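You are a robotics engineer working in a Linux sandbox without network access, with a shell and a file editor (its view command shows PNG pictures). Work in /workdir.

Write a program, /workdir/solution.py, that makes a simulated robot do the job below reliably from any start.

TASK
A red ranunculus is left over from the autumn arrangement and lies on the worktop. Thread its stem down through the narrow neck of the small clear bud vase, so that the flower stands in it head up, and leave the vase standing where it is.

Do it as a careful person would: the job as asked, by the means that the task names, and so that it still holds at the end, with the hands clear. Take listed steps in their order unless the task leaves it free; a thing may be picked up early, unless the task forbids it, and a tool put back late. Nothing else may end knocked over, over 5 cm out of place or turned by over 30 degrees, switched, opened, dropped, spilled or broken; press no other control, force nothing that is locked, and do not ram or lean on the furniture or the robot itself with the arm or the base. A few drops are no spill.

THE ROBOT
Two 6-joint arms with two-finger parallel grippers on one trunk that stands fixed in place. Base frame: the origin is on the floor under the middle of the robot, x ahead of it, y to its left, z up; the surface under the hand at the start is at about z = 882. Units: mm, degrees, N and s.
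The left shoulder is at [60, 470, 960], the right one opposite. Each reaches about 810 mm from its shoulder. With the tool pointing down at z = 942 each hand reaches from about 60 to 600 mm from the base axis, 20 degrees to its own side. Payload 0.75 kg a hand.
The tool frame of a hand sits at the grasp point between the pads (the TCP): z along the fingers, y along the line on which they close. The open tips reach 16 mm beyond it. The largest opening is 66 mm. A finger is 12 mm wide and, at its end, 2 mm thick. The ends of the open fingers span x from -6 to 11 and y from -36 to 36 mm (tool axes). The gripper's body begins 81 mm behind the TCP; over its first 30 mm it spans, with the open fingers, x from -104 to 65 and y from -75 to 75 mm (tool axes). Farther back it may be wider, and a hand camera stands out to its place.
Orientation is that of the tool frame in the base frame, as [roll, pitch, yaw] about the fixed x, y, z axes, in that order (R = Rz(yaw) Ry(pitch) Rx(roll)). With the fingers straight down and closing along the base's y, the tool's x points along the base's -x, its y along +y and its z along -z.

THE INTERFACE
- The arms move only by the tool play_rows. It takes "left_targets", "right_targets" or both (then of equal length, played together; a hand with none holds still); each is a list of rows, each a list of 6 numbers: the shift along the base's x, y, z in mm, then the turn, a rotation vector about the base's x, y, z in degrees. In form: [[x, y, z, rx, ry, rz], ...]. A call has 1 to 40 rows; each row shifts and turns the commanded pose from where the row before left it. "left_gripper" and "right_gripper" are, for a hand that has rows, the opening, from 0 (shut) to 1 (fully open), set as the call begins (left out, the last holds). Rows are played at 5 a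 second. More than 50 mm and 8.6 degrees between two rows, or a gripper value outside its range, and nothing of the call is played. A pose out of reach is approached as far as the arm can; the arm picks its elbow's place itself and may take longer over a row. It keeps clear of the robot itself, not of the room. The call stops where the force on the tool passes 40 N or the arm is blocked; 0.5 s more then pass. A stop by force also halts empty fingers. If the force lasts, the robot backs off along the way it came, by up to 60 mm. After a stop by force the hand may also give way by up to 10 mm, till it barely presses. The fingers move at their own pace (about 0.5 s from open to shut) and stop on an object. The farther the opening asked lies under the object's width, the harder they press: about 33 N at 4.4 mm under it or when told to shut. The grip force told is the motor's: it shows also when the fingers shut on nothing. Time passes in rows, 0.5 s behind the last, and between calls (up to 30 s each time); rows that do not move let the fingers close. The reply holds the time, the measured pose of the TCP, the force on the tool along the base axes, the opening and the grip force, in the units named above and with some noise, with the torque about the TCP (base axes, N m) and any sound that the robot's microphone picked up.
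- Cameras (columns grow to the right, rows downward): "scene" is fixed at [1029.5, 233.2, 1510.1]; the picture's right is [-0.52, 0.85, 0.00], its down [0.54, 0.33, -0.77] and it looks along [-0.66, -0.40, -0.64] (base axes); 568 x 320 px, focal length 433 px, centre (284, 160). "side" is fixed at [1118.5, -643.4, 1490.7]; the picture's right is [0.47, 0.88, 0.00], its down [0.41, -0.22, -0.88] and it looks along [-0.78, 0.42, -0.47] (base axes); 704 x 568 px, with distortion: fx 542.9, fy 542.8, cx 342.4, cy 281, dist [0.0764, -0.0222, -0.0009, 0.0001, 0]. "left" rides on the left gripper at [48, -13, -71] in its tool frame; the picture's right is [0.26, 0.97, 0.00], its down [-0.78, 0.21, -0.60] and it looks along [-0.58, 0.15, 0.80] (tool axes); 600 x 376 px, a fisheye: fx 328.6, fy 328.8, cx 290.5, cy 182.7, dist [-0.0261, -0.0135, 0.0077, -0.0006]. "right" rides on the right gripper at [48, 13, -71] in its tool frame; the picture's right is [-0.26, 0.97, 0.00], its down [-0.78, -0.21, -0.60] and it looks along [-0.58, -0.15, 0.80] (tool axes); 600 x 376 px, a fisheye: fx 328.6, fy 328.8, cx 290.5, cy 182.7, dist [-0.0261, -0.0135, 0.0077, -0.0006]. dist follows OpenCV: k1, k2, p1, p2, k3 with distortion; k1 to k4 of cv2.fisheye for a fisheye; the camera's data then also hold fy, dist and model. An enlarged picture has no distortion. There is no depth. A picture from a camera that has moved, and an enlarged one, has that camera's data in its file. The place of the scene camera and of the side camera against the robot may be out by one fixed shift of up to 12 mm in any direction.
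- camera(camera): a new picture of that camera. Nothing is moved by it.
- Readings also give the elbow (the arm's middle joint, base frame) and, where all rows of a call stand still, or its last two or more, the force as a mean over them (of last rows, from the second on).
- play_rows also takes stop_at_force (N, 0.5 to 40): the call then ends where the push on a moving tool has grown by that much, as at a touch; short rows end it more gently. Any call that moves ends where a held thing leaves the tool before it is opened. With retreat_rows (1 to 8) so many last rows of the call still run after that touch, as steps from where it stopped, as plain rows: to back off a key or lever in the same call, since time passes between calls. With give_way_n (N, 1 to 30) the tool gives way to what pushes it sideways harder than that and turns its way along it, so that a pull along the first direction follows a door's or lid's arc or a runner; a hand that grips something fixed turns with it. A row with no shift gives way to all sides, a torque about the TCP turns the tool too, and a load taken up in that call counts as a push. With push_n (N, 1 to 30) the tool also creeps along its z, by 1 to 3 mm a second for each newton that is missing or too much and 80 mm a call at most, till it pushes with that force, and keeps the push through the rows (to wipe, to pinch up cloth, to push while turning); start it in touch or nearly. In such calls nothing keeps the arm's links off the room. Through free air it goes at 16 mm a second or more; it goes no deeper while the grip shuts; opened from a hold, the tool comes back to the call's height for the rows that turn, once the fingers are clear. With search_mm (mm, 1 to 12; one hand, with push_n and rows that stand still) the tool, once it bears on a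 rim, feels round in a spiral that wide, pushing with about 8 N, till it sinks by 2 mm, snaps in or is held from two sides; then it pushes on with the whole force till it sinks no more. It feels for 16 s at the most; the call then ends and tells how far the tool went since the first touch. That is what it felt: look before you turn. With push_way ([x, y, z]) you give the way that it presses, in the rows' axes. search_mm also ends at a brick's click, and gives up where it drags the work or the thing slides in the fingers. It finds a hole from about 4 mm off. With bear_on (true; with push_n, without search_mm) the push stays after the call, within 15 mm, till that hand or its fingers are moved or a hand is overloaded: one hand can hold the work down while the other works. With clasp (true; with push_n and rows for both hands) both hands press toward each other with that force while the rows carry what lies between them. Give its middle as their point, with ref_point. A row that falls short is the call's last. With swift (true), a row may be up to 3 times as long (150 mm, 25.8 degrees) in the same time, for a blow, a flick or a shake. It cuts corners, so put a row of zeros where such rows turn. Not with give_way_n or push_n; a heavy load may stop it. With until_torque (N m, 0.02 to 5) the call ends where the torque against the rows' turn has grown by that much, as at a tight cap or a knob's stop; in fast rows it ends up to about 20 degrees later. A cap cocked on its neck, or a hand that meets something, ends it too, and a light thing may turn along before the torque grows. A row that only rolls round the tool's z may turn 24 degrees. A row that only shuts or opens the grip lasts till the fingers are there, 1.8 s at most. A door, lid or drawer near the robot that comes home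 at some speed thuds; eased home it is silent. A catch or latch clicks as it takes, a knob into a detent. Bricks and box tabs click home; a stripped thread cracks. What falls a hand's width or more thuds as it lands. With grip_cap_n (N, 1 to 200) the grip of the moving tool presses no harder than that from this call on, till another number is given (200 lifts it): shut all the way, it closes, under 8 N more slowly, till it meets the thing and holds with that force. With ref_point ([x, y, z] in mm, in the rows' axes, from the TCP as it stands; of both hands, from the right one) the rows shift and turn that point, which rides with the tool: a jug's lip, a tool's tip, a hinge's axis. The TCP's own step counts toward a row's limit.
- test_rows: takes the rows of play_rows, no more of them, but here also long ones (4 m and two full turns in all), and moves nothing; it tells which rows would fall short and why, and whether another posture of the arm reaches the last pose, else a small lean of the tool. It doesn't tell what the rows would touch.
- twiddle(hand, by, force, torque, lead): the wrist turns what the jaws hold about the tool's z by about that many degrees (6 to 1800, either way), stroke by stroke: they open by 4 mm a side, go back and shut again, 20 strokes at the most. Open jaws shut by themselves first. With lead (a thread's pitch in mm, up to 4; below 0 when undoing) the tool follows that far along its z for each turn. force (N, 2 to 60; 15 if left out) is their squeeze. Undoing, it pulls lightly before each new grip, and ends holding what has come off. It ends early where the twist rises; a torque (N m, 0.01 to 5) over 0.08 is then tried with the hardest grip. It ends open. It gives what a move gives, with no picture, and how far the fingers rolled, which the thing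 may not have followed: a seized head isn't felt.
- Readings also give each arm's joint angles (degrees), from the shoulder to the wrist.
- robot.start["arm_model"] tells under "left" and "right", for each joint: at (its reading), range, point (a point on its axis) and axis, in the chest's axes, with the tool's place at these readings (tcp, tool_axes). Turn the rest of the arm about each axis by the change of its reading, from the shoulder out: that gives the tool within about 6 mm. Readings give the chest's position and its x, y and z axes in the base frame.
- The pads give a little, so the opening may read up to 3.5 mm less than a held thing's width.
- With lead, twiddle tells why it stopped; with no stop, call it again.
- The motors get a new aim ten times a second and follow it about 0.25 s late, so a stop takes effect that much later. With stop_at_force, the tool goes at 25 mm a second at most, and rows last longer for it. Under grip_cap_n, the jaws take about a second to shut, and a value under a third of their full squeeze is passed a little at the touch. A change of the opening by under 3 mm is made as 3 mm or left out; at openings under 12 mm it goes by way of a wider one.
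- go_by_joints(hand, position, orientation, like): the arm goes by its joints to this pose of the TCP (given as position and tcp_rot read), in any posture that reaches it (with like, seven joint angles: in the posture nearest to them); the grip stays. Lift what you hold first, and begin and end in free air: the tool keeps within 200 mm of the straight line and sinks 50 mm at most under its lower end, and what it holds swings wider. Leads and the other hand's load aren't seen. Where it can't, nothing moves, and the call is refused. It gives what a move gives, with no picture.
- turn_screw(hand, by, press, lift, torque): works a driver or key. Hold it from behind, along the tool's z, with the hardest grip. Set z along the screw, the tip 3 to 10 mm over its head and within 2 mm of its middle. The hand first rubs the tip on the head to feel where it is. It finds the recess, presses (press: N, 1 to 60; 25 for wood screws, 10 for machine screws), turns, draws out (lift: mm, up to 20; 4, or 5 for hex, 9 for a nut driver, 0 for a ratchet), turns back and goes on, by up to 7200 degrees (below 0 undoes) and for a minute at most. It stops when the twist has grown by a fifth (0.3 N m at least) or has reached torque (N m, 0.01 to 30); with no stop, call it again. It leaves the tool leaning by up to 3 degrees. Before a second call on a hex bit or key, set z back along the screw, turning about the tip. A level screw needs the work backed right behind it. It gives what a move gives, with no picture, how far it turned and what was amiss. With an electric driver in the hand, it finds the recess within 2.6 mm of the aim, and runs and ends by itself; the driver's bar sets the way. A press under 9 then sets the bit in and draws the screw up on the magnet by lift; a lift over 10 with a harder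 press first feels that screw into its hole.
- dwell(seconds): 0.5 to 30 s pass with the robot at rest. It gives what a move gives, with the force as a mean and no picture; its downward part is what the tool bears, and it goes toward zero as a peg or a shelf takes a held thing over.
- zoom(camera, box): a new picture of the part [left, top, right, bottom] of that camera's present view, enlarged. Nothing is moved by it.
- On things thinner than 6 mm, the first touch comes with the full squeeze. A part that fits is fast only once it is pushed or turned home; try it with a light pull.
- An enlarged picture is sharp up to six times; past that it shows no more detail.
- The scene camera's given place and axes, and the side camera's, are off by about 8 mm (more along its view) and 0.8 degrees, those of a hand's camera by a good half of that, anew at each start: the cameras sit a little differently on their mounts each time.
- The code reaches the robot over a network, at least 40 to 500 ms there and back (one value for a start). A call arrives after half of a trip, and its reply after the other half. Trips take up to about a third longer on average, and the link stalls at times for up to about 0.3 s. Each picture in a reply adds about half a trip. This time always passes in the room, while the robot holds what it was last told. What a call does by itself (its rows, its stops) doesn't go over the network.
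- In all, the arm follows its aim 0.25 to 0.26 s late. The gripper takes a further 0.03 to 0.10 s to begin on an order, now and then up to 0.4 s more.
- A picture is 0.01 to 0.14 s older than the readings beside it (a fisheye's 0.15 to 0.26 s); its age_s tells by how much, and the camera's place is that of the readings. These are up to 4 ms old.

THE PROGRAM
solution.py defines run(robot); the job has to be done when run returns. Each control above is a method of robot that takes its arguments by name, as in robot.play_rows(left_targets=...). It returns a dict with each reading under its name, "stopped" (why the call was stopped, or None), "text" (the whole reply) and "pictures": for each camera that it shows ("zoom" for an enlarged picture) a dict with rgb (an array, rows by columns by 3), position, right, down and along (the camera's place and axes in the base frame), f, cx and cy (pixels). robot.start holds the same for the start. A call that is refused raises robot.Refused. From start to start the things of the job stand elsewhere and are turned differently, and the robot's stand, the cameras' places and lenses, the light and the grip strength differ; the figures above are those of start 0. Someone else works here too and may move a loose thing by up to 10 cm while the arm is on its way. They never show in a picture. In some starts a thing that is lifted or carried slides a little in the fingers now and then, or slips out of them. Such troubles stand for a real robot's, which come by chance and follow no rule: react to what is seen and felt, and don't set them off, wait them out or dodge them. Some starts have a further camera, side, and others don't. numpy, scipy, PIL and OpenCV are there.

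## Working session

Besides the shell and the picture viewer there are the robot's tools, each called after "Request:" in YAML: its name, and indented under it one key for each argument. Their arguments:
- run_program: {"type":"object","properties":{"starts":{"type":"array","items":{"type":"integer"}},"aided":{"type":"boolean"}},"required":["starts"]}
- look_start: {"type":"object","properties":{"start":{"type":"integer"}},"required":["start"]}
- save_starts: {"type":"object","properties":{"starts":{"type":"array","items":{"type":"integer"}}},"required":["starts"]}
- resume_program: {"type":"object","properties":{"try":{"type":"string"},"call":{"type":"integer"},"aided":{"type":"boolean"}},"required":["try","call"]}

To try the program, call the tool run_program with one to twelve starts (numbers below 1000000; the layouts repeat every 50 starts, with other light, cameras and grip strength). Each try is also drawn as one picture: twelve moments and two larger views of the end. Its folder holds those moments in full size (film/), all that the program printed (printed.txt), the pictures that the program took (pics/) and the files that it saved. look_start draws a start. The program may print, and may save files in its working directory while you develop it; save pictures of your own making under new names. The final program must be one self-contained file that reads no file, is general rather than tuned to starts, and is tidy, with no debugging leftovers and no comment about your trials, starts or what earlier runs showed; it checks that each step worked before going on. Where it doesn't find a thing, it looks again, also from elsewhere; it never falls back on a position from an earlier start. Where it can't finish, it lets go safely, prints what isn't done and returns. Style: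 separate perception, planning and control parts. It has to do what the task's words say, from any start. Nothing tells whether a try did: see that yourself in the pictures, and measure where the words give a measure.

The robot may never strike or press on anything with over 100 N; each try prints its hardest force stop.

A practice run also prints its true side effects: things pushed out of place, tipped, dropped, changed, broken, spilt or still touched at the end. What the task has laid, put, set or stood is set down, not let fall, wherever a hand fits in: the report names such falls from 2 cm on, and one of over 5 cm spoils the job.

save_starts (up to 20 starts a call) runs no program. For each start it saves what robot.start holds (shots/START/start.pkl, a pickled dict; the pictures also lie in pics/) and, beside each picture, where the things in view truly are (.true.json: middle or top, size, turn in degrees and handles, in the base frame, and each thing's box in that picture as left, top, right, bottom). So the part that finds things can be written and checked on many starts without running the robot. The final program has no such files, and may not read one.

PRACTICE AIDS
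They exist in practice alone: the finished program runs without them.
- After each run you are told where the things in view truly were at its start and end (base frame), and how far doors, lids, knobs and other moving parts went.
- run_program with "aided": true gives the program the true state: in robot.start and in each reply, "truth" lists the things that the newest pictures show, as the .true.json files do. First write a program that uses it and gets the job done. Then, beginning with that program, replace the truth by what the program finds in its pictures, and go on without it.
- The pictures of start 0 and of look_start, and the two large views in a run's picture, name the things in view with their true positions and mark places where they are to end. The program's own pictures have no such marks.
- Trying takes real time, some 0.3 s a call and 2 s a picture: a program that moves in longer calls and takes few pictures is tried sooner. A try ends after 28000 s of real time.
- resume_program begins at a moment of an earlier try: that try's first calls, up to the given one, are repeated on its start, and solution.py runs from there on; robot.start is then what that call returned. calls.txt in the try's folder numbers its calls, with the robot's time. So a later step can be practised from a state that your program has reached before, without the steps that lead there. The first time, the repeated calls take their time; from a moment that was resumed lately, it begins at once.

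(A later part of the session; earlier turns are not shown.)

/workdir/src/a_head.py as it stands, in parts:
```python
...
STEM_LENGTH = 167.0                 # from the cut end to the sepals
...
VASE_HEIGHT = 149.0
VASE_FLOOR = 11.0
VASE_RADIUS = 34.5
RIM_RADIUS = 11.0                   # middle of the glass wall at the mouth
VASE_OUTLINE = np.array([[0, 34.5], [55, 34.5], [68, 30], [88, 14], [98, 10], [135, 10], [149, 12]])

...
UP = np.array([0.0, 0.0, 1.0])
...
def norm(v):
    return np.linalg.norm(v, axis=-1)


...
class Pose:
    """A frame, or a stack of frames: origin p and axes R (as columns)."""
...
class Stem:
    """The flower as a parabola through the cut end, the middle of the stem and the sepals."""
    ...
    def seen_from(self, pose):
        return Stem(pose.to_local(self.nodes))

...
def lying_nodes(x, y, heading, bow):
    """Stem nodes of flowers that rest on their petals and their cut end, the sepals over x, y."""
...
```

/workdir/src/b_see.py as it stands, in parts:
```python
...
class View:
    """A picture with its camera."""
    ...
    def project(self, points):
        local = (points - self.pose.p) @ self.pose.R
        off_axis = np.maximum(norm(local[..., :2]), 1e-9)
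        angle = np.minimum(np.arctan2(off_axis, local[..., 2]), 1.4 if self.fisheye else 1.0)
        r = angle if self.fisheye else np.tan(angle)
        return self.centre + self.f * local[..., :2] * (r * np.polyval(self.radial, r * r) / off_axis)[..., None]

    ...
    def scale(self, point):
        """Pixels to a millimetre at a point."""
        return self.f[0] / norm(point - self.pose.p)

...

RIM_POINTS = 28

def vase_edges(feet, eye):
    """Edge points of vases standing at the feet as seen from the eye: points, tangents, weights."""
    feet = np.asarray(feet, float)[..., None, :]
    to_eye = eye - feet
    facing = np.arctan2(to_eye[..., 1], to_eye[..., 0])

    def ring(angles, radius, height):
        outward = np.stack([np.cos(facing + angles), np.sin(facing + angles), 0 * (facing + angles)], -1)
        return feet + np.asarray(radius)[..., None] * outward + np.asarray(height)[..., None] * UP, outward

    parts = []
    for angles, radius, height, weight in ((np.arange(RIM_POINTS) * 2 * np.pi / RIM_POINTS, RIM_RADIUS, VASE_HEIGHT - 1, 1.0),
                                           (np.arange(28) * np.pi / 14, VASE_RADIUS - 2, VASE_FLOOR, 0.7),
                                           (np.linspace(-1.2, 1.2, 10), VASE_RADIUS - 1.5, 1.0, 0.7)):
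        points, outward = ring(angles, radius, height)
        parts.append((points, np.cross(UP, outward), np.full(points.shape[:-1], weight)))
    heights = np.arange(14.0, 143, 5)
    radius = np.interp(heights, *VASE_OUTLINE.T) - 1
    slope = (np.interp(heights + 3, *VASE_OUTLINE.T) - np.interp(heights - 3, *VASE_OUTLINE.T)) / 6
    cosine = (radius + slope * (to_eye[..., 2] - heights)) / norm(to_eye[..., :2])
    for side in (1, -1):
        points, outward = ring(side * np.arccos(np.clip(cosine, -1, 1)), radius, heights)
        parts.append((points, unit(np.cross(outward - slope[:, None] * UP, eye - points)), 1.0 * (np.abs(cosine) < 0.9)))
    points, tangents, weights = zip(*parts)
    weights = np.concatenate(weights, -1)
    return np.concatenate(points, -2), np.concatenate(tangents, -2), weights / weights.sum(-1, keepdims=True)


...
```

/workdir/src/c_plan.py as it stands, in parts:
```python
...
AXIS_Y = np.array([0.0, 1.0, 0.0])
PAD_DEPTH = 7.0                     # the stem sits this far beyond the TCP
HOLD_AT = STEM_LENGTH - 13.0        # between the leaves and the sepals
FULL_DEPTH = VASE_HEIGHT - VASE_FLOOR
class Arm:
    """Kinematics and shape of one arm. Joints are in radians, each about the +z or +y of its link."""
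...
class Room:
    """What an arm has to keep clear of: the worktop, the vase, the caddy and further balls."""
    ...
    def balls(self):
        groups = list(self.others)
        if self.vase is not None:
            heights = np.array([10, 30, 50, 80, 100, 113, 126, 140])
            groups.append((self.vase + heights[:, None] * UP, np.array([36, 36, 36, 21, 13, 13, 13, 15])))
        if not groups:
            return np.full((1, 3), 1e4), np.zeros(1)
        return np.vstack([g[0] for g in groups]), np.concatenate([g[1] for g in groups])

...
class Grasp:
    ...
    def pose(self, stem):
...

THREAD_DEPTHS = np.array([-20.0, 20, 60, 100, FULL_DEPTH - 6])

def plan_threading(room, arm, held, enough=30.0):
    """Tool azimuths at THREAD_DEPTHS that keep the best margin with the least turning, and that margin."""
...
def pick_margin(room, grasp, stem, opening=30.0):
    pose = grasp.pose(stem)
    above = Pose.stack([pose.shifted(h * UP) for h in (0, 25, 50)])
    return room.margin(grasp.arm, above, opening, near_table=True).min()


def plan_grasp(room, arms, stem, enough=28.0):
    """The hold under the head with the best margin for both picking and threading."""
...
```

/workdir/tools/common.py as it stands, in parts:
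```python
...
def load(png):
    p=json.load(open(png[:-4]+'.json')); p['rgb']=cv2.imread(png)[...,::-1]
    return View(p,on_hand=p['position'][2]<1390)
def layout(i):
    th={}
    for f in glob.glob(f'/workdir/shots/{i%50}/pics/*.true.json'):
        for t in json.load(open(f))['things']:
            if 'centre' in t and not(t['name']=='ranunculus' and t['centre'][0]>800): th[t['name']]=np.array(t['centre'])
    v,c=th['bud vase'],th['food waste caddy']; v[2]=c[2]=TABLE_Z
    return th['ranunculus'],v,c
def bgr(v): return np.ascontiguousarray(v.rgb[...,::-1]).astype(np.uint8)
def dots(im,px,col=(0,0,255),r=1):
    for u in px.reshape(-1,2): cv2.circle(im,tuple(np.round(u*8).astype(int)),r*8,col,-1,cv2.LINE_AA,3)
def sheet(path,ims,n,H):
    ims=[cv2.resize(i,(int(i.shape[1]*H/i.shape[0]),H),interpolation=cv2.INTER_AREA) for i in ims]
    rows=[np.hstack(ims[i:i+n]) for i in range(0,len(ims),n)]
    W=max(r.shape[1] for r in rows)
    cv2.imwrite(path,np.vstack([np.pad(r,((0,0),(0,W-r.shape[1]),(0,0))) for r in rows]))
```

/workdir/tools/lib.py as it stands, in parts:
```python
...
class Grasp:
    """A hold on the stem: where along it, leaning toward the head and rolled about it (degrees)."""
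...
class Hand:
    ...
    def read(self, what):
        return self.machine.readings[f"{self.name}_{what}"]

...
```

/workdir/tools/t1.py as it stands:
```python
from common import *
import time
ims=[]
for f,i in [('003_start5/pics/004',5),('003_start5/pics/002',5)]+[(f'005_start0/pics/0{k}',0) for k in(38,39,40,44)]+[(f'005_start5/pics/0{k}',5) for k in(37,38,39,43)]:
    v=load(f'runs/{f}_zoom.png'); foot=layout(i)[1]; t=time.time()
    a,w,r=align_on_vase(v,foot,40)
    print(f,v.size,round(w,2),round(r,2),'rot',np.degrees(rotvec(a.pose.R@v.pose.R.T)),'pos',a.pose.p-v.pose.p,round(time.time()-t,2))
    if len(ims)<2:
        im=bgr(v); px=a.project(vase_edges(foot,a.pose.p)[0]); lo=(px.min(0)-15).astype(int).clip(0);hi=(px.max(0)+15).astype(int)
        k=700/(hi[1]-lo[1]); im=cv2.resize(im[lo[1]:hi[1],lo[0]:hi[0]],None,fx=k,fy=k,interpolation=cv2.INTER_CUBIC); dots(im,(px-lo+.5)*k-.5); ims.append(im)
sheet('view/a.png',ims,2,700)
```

View /workdir/view/a.png

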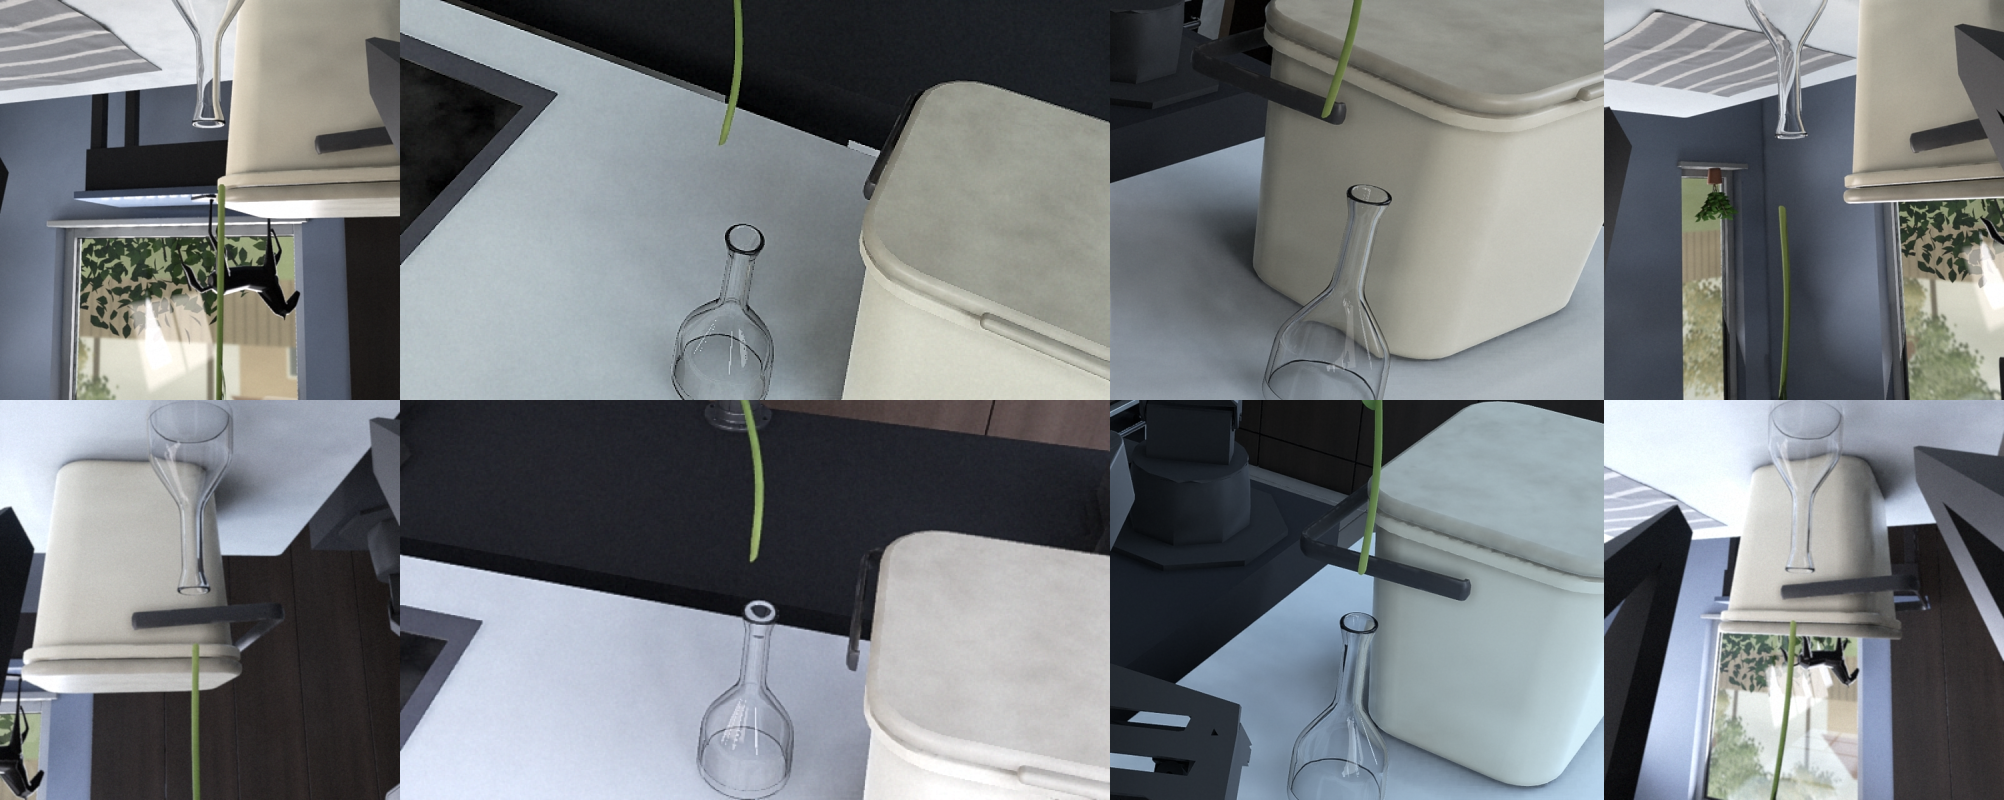

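View /workdir/view/b.png

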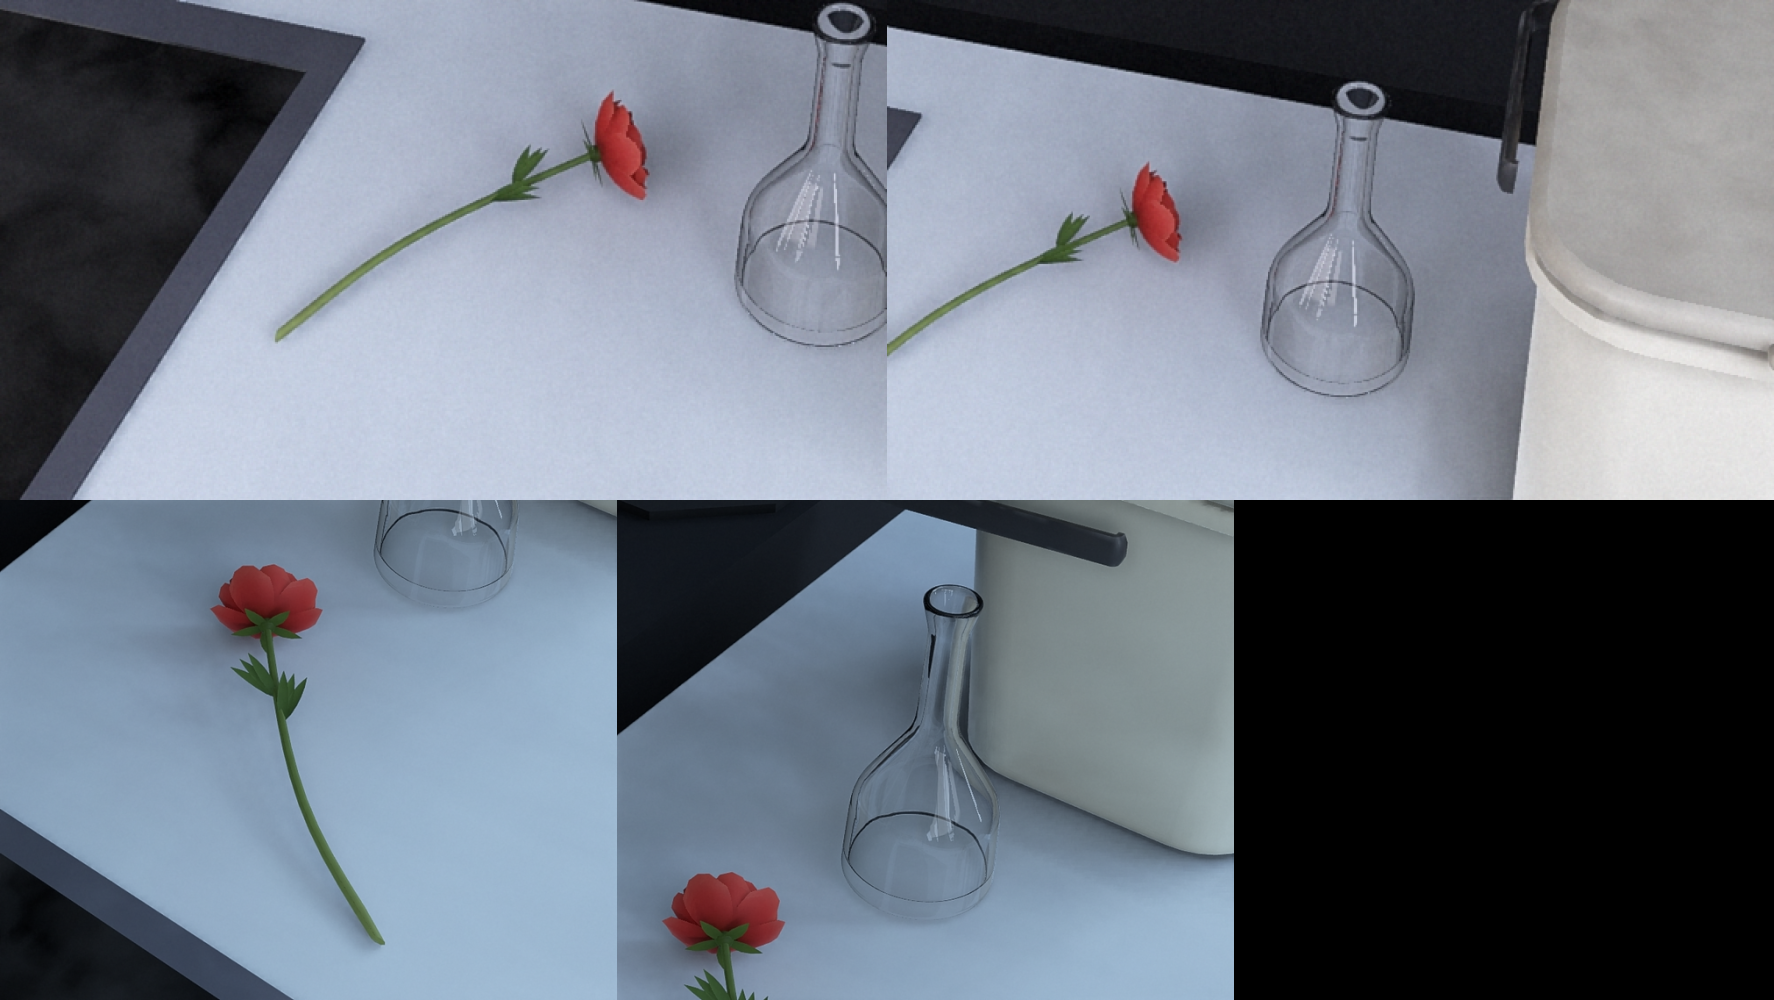

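```bash
cd /workdir; sed -i 's/^VASE_OUTLINE = .*/VASE_OUTLINE = np.array([[0, 34.5], [42, 34.5], [52, 31], [66, 20], [79, 11], [86, 9.7], [132, 9.7], [149, 12]])/' src/a_head.py; sed -i "s/if len(ims)<2/if len(ims)<2 or '005_start5' in f and ('37' in f or '38' in f)/; s/sheet('view\/a.png',ims,2,700)/sheet('view\/a.png',ims,4,800)/" tools/t1.py; python tools/t1.py
```

```text
003_start5/pics/004 [704 570] 0.86 0.9 rot [-0.05 -0.82  0.66] pos [-4.68 10.22 -7.08] 0.06
003_start5/pics/002 [568 320] 0.82 0.91 rot [-0.86 -1.09 -0.37] pos [-3.64 -0.29 -2.98] 0.04
005_start0/pics/038 [600 600] 0.47 0.76 rot [ 3.54 -2.04 -0.46] pos [ 4.91 15.67 -3.95] 0.13
005_start0/pics/039 [568 320] 0.66 0.93 rot [-0.73  0.63 -0.94] pos [-18.45  -4.49 -20.76] 0.03
005_start0/pics/040 [704 570] 0.69 0.87 rot [-1.62  0.04 -0.54] pos [-12.87  19.21 -11.51] 0.05
005_start0/pics/044 [600 600] 0.45 0.64 rot [4.   0.29 0.94] pos [ 1.98  2.07 -0.41] 0.08
005_start5/pics/037 [600 600] 0.5 0.51 rot [-2.44 -1.5   1.32] pos [-0.13  1.15 -0.3 ] 0.08
005_start5/pics/038 [568 320] 0.75 0.9 rot [-0.89 -1.1  -0.45] pos [-19.02  -1.53 -15.6 ] 0.03
005_start5/pics/039 [704 570] 0.73 0.89 rot [-0.1  -0.69  0.61] pos [-2.75  6.01 -4.16] 0.04
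005_start5/pics/043 [600 600] 0.4 0.4 rot [-2.45 -1.07  1.06] pos [-0.97 -2.44  0.5 ] 0.08
```

View /workdir/view/a.png

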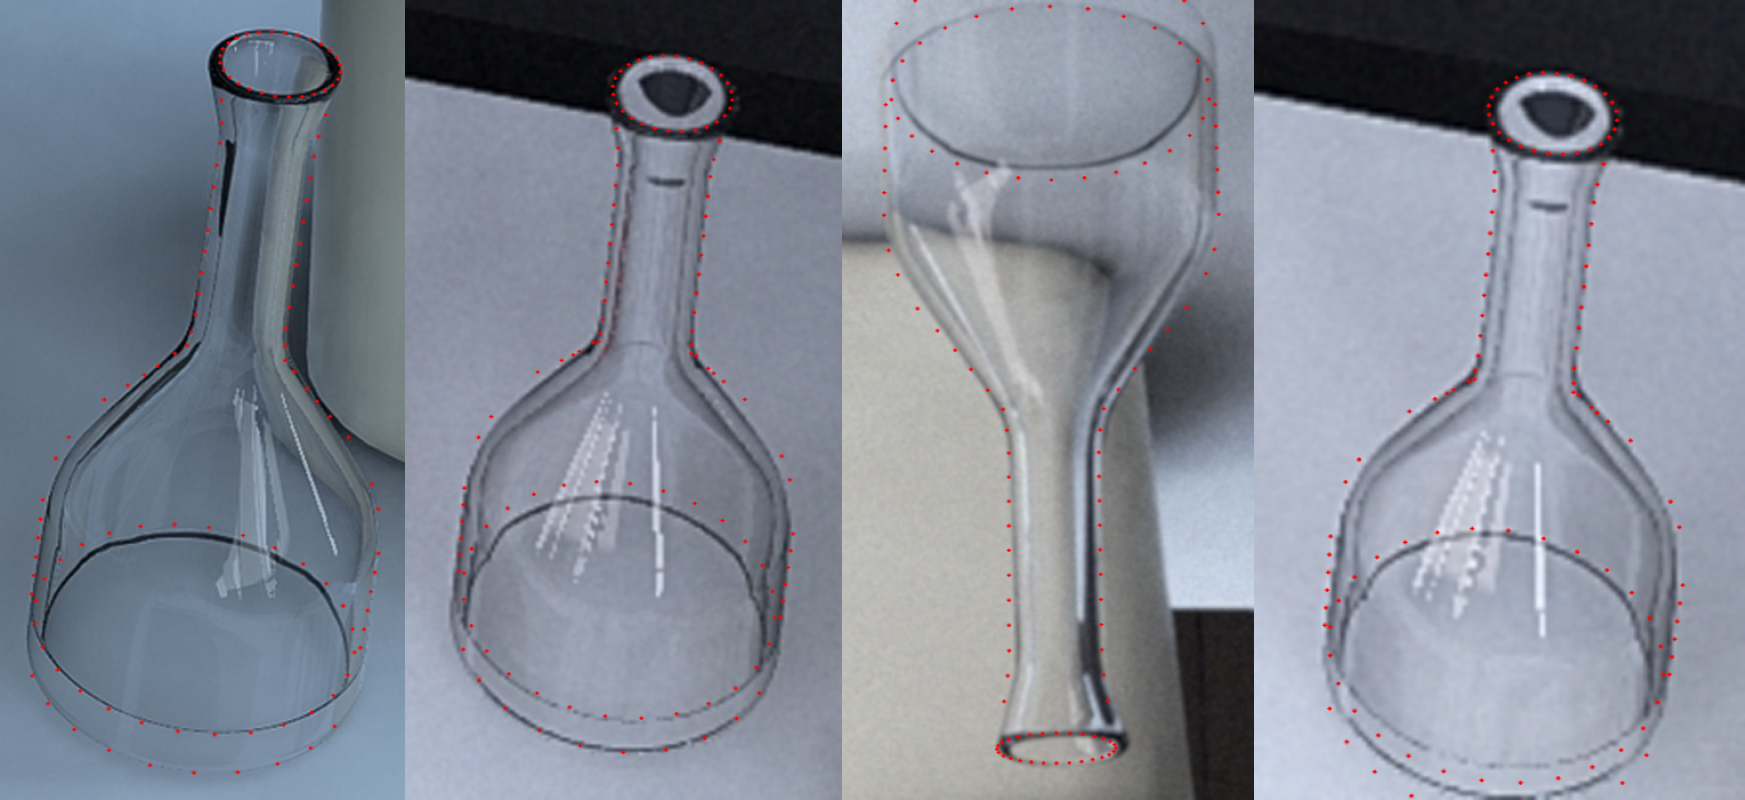

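```bash
cd /workdir; python - <<'E'
import re
p='src/a_head.py'; s=open(p).read()
s=re.sub(r'VASE_OUTLINE = .*','VASE_OUTLINE = np.array([[0, 34.5], [39, 34.5], [50, 30.5], [66, 19.5], [79, 11], [86, 9.7], [132, 9.7], [149, 12]])',s)
s=s.replace("RIM_RADIUS = 11.0                   # middle of the glass wall at the mouth\n","RIM_RADII = (10.0, 12.2)\n")
open(p,'w').write(s)
p='src/b_see.py'; s=open(p).read()
s=s.replace("RIM_POINTS = 28","RIM_POINTS = 36")
s=s.replace("""    for angles, radius, height, weight in ((np.arange(RIM_POINTS) * 2 * np.pi / RIM_POINTS, RIM_RADIUS, VASE_HEIGHT - 1, 1.0),
                                           (np.arange(28) * np.pi / 14, VASE_RADIUS - 2, VASE_FLOOR, 0.7),
""","""    rim = np.arange(RIM_POINTS) * 2 * np.pi / RIM_POINTS
    for angles, radius, height, weight in ((rim, np.resize(RIM_RADII, RIM_POINTS), VASE_HEIGHT - 1, 0.8),
                                           (np.arange(28) * np.pi / 14, VASE_RADIUS - 3, VASE_FLOOR - 1.5, 0.7),
""")
open(p,'w').write(s)
p='src/c_plan.py'; s=open(p).read()
s=s.replace("HOLD_AT = STEM_LENGTH - 13.0        # between the leaves and the sepals","HOLD_AT = 103.0                     # on the bare stem, just under the leaves")
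s=s.replace("THREAD_DEPTHS = np.array([-20.0, 20, 60, 100, FULL_DEPTH - 6])","THREAD_DEPTHS = np.array([-25.0, 15, 50, HOLD_AT - 14])")
s=s.replace("PAD_DEPTH = 7.0 ","PAD_DEPTH = 6.0 ")
s=s.replace("heights = np.array([10, 30, 50, 80, 100, 113, 126, 140])\n            groups.append((self.vase + heights[:, None] * UP, np.array([36, 36, 36, 21, 13, 13, 13, 15])))","heights = np.array([10, 36, 70, 88, 101, 114, 127, 140])\n            groups.append((self.vase + heights[:, None] * UP, np.array([36, 36, 17, 12, 12, 12, 12, 15])))")
open(p,'w').write(s)
E
python tools/t1.py | cut -c1-60
cat > tools/t2.py <<'E'
from common import *
import time
for i in range(40):
    st=pickle.load(open(f'shots/{i}/start.pkl','rb'))
    f,v,c=layout(i); stem=Stem(lying_nodes(f[0]-60,f[1]+49,np.radians(140.6),10.))
    room=Room(v,Pose(c,np.eye(3))); out=f'{i:2d} f{f[:2]} v{v[:2]} '
    for n in('left','right'):
        arm=Arm(n,st); g=plan_grasp(room,[arm],stem)
        if g is None: out+=f' | {n[0]} none'+' '*40; continue
        az,mg=plan_threading(room,arm,stem.seen_from(g.pose(stem)))
        out+=f' | {n[0]} {g.lean:2d} {g.roll:3d} pick {pick_margin(room,g,stem):4.0f} thr {mg:4.0f} {np.degrees(az).round().astype(int)}'
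    for cam in('scene','side'):
        d=np.array(st['pictures'][cam]['position'])-v-149*UP
        out+=f' {cam} az{np.degrees(np.arctan2(d[1],d[0])):4.0f} el{np.degrees(np.arcsin(d[2]/norm(d))):3.0f}'
    print(out)
a=Arm('left',st);print(a.upper,a.fore,a.hand,np.degrees(a.limits).T,a.shoulder)
E
python tools/t2.py
```

```text
003_start5/pics/004 [704 570] 0.87 0.89 rot [-0.2  -0.47  0.
003_start5/pics/002 [568 320] 0.84 0.88 rot [-0.65 -1.06 -0.
005_start0/pics/038 [600 600] 0.48 0.73 rot [ 3.6  -1.85 -0.
005_start0/pics/039 [568 320] 0.68 0.93 rot [-0.67  0.67 -1.
005_start0/pics/040 [704 570] 0.74 0.87 rot [-1.4  -0.28 -0.
005_start0/pics/044 [600 600] 0.47 0.64 rot [3.78 0.06 1.  ]
005_start5/pics/037 [600 600] 0.54 0.5 rot [-2.49 -1.25  1.0
005_start5/pics/038 [568 320] 0.76 0.9 rot [-0.52 -1.07 -0.1
005_start5/pics/039 [704 570] 0.75 0.88 rot [-0.21 -0.44  0.
005_start5/pics/043 [600 600] 0.44 0.39 rot [-2.49 -1.18  1.
 0 f[510. -31.] v[601. 129.]  | l 30  15 pick    5 thr   18 [ 5 10 15 20] | r  0 -15 pick   10 thr  -60 [45 45 45 45] scene az  14 el 47 side az -56 el 26
 1 f[460. -31.] v[468. 131.]  | l 30   0 pick   40 thr   34 [20 25 30 30] | r  0 -15 pick   61 thr   36 [35 35 35 35] scene az-108 el 35 side az -29 el 57
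 2 f[460.  19.] v[359. 161.]  | l 18   0 pick   33 thr   61 [25 25 25 25] | r  0 -30 pick   44 thr   52 [40 40 40 40] scene az-105 el 33 side az -56 el 31
 3 f[510. -81.] v[626.  68.]  | l none                                         | r  0 -15 pick   58 thr  -23 [40 40 30 30] scene az 143 el 67 side az-126 el 42
 4 f[460. -81.] v[511.  82.]  | l none                                         | r  0   0 pick   32 thr   43 [70 70 70 70] scene az -98 el 37 side az-127 el 42
 5 f[460. -31.] v[438. 122.]  | l 30   0 pick   33 thr   29 [20 20 20 20] | r  0 -15 pick   61 thr   41 [30 30 30 30] scene az   5 el 39 side az -65 el 32
 6 f[460.  19.] v[353. 168.]  | l 18   0 pick   33 thr   54 [20 20 20 20] | r  0 -30 pick   44 thr   45 [40 40 40 40] scene az  39 el 47 side az -54 el 46
 7 f[460. -31.] v[481. 106.]  | l 30   0 pick   30 thr   32 [10 15 15 15] | r  0 -15 pick   61 thr   48 [30 30 30 30] scene az  21 el 56 side az -97 el 43
 8 f[460. -31.] v[407. 114.]  | l 30   0 pick   37 thr   53 [20 20 20 20] | r  0 -15 pick   61 thr   56 [30 30 30 30] scene az -70 el 34 side az  23 el 40
 9 f[460.  19.] v[354. 182.]  | l 18   0 pick   33 thr   40 [20 20 20 20] | r  0 -30 pick   44 thr   37 [45 45 45 45] scene az-100 el 38 side az -47 el 45
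10 f[460. -31.] v[429. 113.]  | l 30 -15 pick   28 thr   32 [15 15 15 15] | r  0 -15 pick   61 thr   54 [30 30 30 30] scene az  21 el 47 side az -75 el 40
11 f[510.  19.] v[495. 166.]  | l 30   0 pick   27 thr   32 [20 20 20 20] | r  0 -30 pick   40 thr  -24 [50 50 45 40] scene az  12 el 49 side az-115 el 29
12 f[460. -81.] v[344.  77.]  | l none                                         | r  0   0 pick   32 thr   43 [30 30 30 30] scene az  28 el 57 side az-101 el 33
13 f[460. -81.] v[496.  56.]  | l none                                         | r  0   0 pick   32 thr   55 [75 75 75 75] scene az  15 el 41 side az-101 el 29
14 f[510. -81.] v[507.  71.]  | l none                                         | r  0 -15 pick   57 thr   41 [75 75 75 75] scene az -74 el 30 side az-120 el 30
15 f[460.  19.] v[469. 158.]  | l 18   0 pick   32 thr   52 [30 30 30 30] | r  0 -15 pick    8 thr   18 [45 40 40 40] scene az -67 el 33 side az  37 el 40
16 f[510. -31.] v[573. 116.]  | l 30  15 pick    5 thr   30 [ 5 10 15 20] | r  0 -15 pick   10 thr  -20 [45 45 35 35] scene az -71 el 24 side az -17 el 49
17 f[460.  19.] v[376. 157.]  | l 18   0 pick   32 thr   65 [25 25 25 25] | r  0 -30 pick   44 thr   38 [35 35 35 35] scene az  37 el 54 side az -57 el 47
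18 f[460. -31.] v[512. 125.]  | l 30   0 pick   40 thr   31 [10 15 20 25] | r  0 -15 pick   61 thr   20 [40 35 35 35] scene az -42 el 53 side az -78 el 36
19 f[460. -31.] v[419. 117.]  | l 30   0 pick   33 thr   42 [20 20 20 20] | r  0 -15 pick   61 thr   53 [30 30 30 30] scene az -59 el 49 side az  42 el 58
20 f[460. -81.] v[527.  66.]  | l none                                         | r  0   0 pick   32 thr   52 [70 70 70 70] scene az  47 el 41 side az -68 el 35
21 f[460.  19.] v[470. 171.]  | l 18   0 pick   33 thr   49 [35 35 35 35] | r  0 -15 pick    7 thr    4 [50 45 40 40] scene az -67 el 37 side az  11 el 42
22 f[460. -81.] v[483.  85.]  | l none                                         | r  0   0 pick   32 thr   37 [75 75 75 75] scene az-106 el 42 side az -67 el 32
23 f[510. -31.] v[549. 108.]  | l 30  15 pick    5 thr   30 [ 5 10 15 15] | r  0 -15 pick   11 thr    8 [40 35 30 30] scene az -58 el 34 side az   9 el 53
24 f[460.  19.] v[391. 166.]  | l 18   0 pick   33 thr   56 [25 25 25 25] | r  0 -30 pick   44 thr   31 [40 40 40 40] scene az -52 el 35 side az  16 el 38
25 f[510.  19.] v[609. 179.]  | l 25  15 pick   28 thr   33 [15 20 25 30] | r  0 -30 pick   40 thr -135 [45 45 50 50] scene az -65 el 37 side az-121 el 33
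26 f[460. -31.] v[429. 125.]  | l 30   0 pick   37 thr   32 [20 20 20 20] | r  0 -15 pick   61 thr   44 [30 30 30 30] scene az  17 el 44 side az -80 el 22
27 f[460. -31.] v[497. 133.]  | l 30   0 pick   40 thr   31 [15 20 25 30] | r  0 -15 pick   61 thr   22 [40 35 35 35] scene az -78 el 38 side az  60 el 57
28 f[510. -81.] v[399.  72.]  | l none                                         | r  0 -15 pick   57 thr   49 [25 25 25 25] scene az 162 el 47 side az-123 el 30
29 f[460. -81.] v[573.  63.]  | l none                                         | r  0   0 pick   32 thr   31 [25 25 25 25] scene az  65 el 52 side az -37 el 49
30 f[460. -81.] v[459.  79.]  | l none                                         | r  0   0 pick   32 thr   43 [80 80 80 80] scene az-119 el 31 side az -16 el 42
31 f[460.  19.] v[449. 177.]  | l 18   0 pick   33 thr   44 [35 35 35 35] | r  0 -15 pick    7 thr   12 [50 45 40 40] scene az-108 el 31 side az -43 el 40
32 f[460.  19.] v[326. 174.]  | l 18   0 pick   33 thr   52 [0 0 0 0] | r  0 -30 pick   44 thr   47 [40 40 40 40] scene az  14 el 44 side az 137 el 45
33 f[510. -81.] v[593.  67.]  | l none                                         | r  0 -15 pick   57 thr    9 [35 30 25 25] scene az-125 el 40 side az -85 el 39
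34 f[460. -31.] v[559. 117.]  | l 30   0 pick   40 thr   30 [ 5 10 15 20] | r  0 -15 pick   61 thr   -8 [45 40 35 35] scene az  11 el 41 side az -96 el 34
35 f[460.  19.] v[499. 154.]  | l 18   0 pick   32 thr   56 [25 25 30 30] | r  0 -15 pick    7 thr    2 [50 40 40 40] scene az -55 el 31 side az  54 el 65
36 f[460.  19.] v[511. 194.]  | l 18   0 pick   32 thr   33 [35 35 35 40] | r  0 -15 pick    8 thr  -54 [50 50 55 50] scene az -76 el 40 side az  34 el 51
37 f[460. -31.] v[374. 121.]  | l 30   0 pick   36 thr   51 [20 20 20 20] | r  0 -15 pick   61 thr   49 [30 30 30 30] scene az -13 el 44 side az-100 el 40
38 f[460.  19.] v[363. 158.]  | l 18   0 pick   32 thr   64 [25 25 25 25] | r  0 -30 pick   44 thr   54 [40 40 40 40] scene az 161 el 55 side az  33 el 59
39 f[460. -31.] v[534. 126.]  | l 30   0 pick   40 thr   30 [10 15 20 25] | r  0 -15 pick   61 thr    4 [45 35 35 35] scene az -65 el 33 side az  48 el 38
305.8053629353155 300.0030333179983 199.71326946399932 [[-175. -104.    2. -175.   10. -175.]
 [ 175.   70.  178.  175.  126.  175.]] [ 60.  470.1 960.1]
```

```bash
cd /workdir; cat > tools/t3.py <<'E'
from common import *
import lib
st=pickle.load(open(f'shots/0/start.pkl','rb'))
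arms=[Arm(n,st) for n in('left','right')]
class G2(Grasp):
    def pose(s,stem):
        p=Grasp.pose(s,stem); return Pose(p.p,p.R*[-1,-1,1])
for i in (0,3,16,23,33,29,11,25,5,4,14,34):
    f,v,c=layout(i); stem=Stem(lying_nodes(f[0]-60,f[1]+49,np.radians(140.6),10.))
    room=Room(v,Pose(c,np.eye(3))); out=f'{i:2d} f{f[:2]} v{v[:2]} '
    for arm in arms:
      for G in (Grasp,G2):
        best=(-999,)
        for lean in (0,10,18,25,30):
          for roll in (0,-15,15,-30,30):
            g=G(arm,103,lean,roll); pm=pick_margin(room,g,stem)
            if pm<=best[0]: continue
            az,mg=plan_threading(room,arm,stem.seen_from(g.pose(stem)),45)
            best=max(best,(round(min(pm,mg,45)),-lean,roll,round(pm),round(mg),int(np.degrees(az[-1]))))
        out+=f' | {arm.name[0]}{G.__name__[1]} {best}'
    print(out)
E
python tools/t3.py
```

```text
 0 f[510. -31.] v[601. 129.]  | lr (5, -30, 15, 5, 18, 20) | l2 (-4, -30, 0, -4, 18, 20) | rr (-60, 0, -15, 10, -60, 45) | r2 (-60, 0, -15, 10, -60, 45)
 3 f[510. -81.] v[626.  68.]  | lr (-34, -30, 30, -34, 4, 5) | l2 (-34, -30, 30, -34, 4, 5) | rr (-21, 0, 0, -21, -10, 29) | r2 (-21, 0, 0, -21, -10, 29)
16 f[510. -31.] v[573. 116.]  | lr (5, -30, 15, 5, 30, 20) | l2 (-4, -30, 0, -4, 31, 20) | rr (-20, 0, -15, 10, -20, 35) | r2 (-20, 0, -15, 10, -20, 35)
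23 f[510. -31.] v[549. 108.]  | lr (5, -30, 15, 5, 37, 20) | l2 (-4, -30, 0, -4, 38, 20) | rr (8, 0, -15, 10, 8, 29) | r2 (8, 0, -15, 10, 8, 29)
33 f[510. -81.] v[593.  67.]  | lr (-34, -30, 30, -34, 13, 10) | l2 (-34, -30, 30, -34, 13, 10) | rr (9, 0, -15, 57, 9, 25) | r2 (9, 0, -15, 57, 9, 25)
29 f[460. -81.] v[573.  63.]  | lr (-2, -30, 15, -2, 17, 10) | l2 (-2, -30, 15, -2, 17, 10) | rr (31, 0, 0, 32, 31, 29) | r2 (31, 0, 0, 32, 31, 29)
11 f[510.  19.] v[495. 166.]  | lr (45, -30, -15, 46, 48, 29) | l2 (13, -30, -30, 13, 48, 29) | rr (-24, 0, -30, 40, -24, 40) | r2 (-24, 0, -30, 40, -24, 40)
25 f[510.  19.] v[609. 179.]  | lr (34, -30, 15, 34, 35, 29) | l2 (13, -30, -30, 13, 26, 25) | rr (-120, 0, 0, -120, -108, 50) | r2 (-120, 0, 0, -120, -108, 50)
 5 f[460. -31.] v[438. 122.]  | lr (33, -30, 0, 33, 45, 29) | l2 (23, -30, -15, 23, 45, 29) | rr (45, 0, -15, 61, 46, 80) | r2 (45, 0, -15, 61, 46, 80)
 4 f[460. -81.] v[511.  82.]  | lr (-2, -30, 15, -2, 24, 25) | l2 (-2, -30, 15, -2, 24, 25) | rr (41, 0, -15, 70, 41, 70) | r2 (41, 0, -15, 70, 41, 70)
14 f[510. -81.] v[507.  71.]  | lr (-34, -30, 30, -34, 29, 25) | l2 (-34, -30, 30, -34, 29, 25) | rr (45, 0, -15, 57, 50, 75) | r2 (45, 0, -15, 57, 50, 75)
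34 f[460. -31.] v[559. 117.]  | lr (35, -30, 0, 40, 35, 25) | l2 (23, -30, -15, 23, 31, 25) | rr (-9, 0, -15, 61, -9, 35) | r2 (-9, 0, -15, 61, -9, 35)
```

```bash
cd /workdir; cat > tools/t4.py <<'E'
from common import *
import time
ims=[]
for i in (0,1,5,8,13,16,25,33):
  st=pickle.load(open(f'shots/{i}/start.pkl','rb')); f,v,c=layout(i)
  for cam in('scene','side'):
    w=View(st['pictures'][cam]); im=bgr(w); k=3
    im=cv2.resize(im,None,fx=k,fy=k,interpolation=cv2.INTER_CUBIC)
    P=np.array([[x,y,z] for x in(-95,95) for y in(-108,108) for z in(0,200)])+c
    px=(w.project(P)+.5)*k; dots(im,px,r=3)
    ce=px.mean(0).astype(int); h=int(w.scale(c)*k*230)
    im=cv2.copyMakeBorder(im,600,600,600,600,0)[ce[1]+600-h:ce[1]+600+h,ce[0]+600-h:ce[0]+600+h]
    if im.size: ims.append(cv2.resize(im,(400,400)))
sheet('view/a.png',ims,4,400)
E
python tools/t4.py
```

```text
(no output)
```

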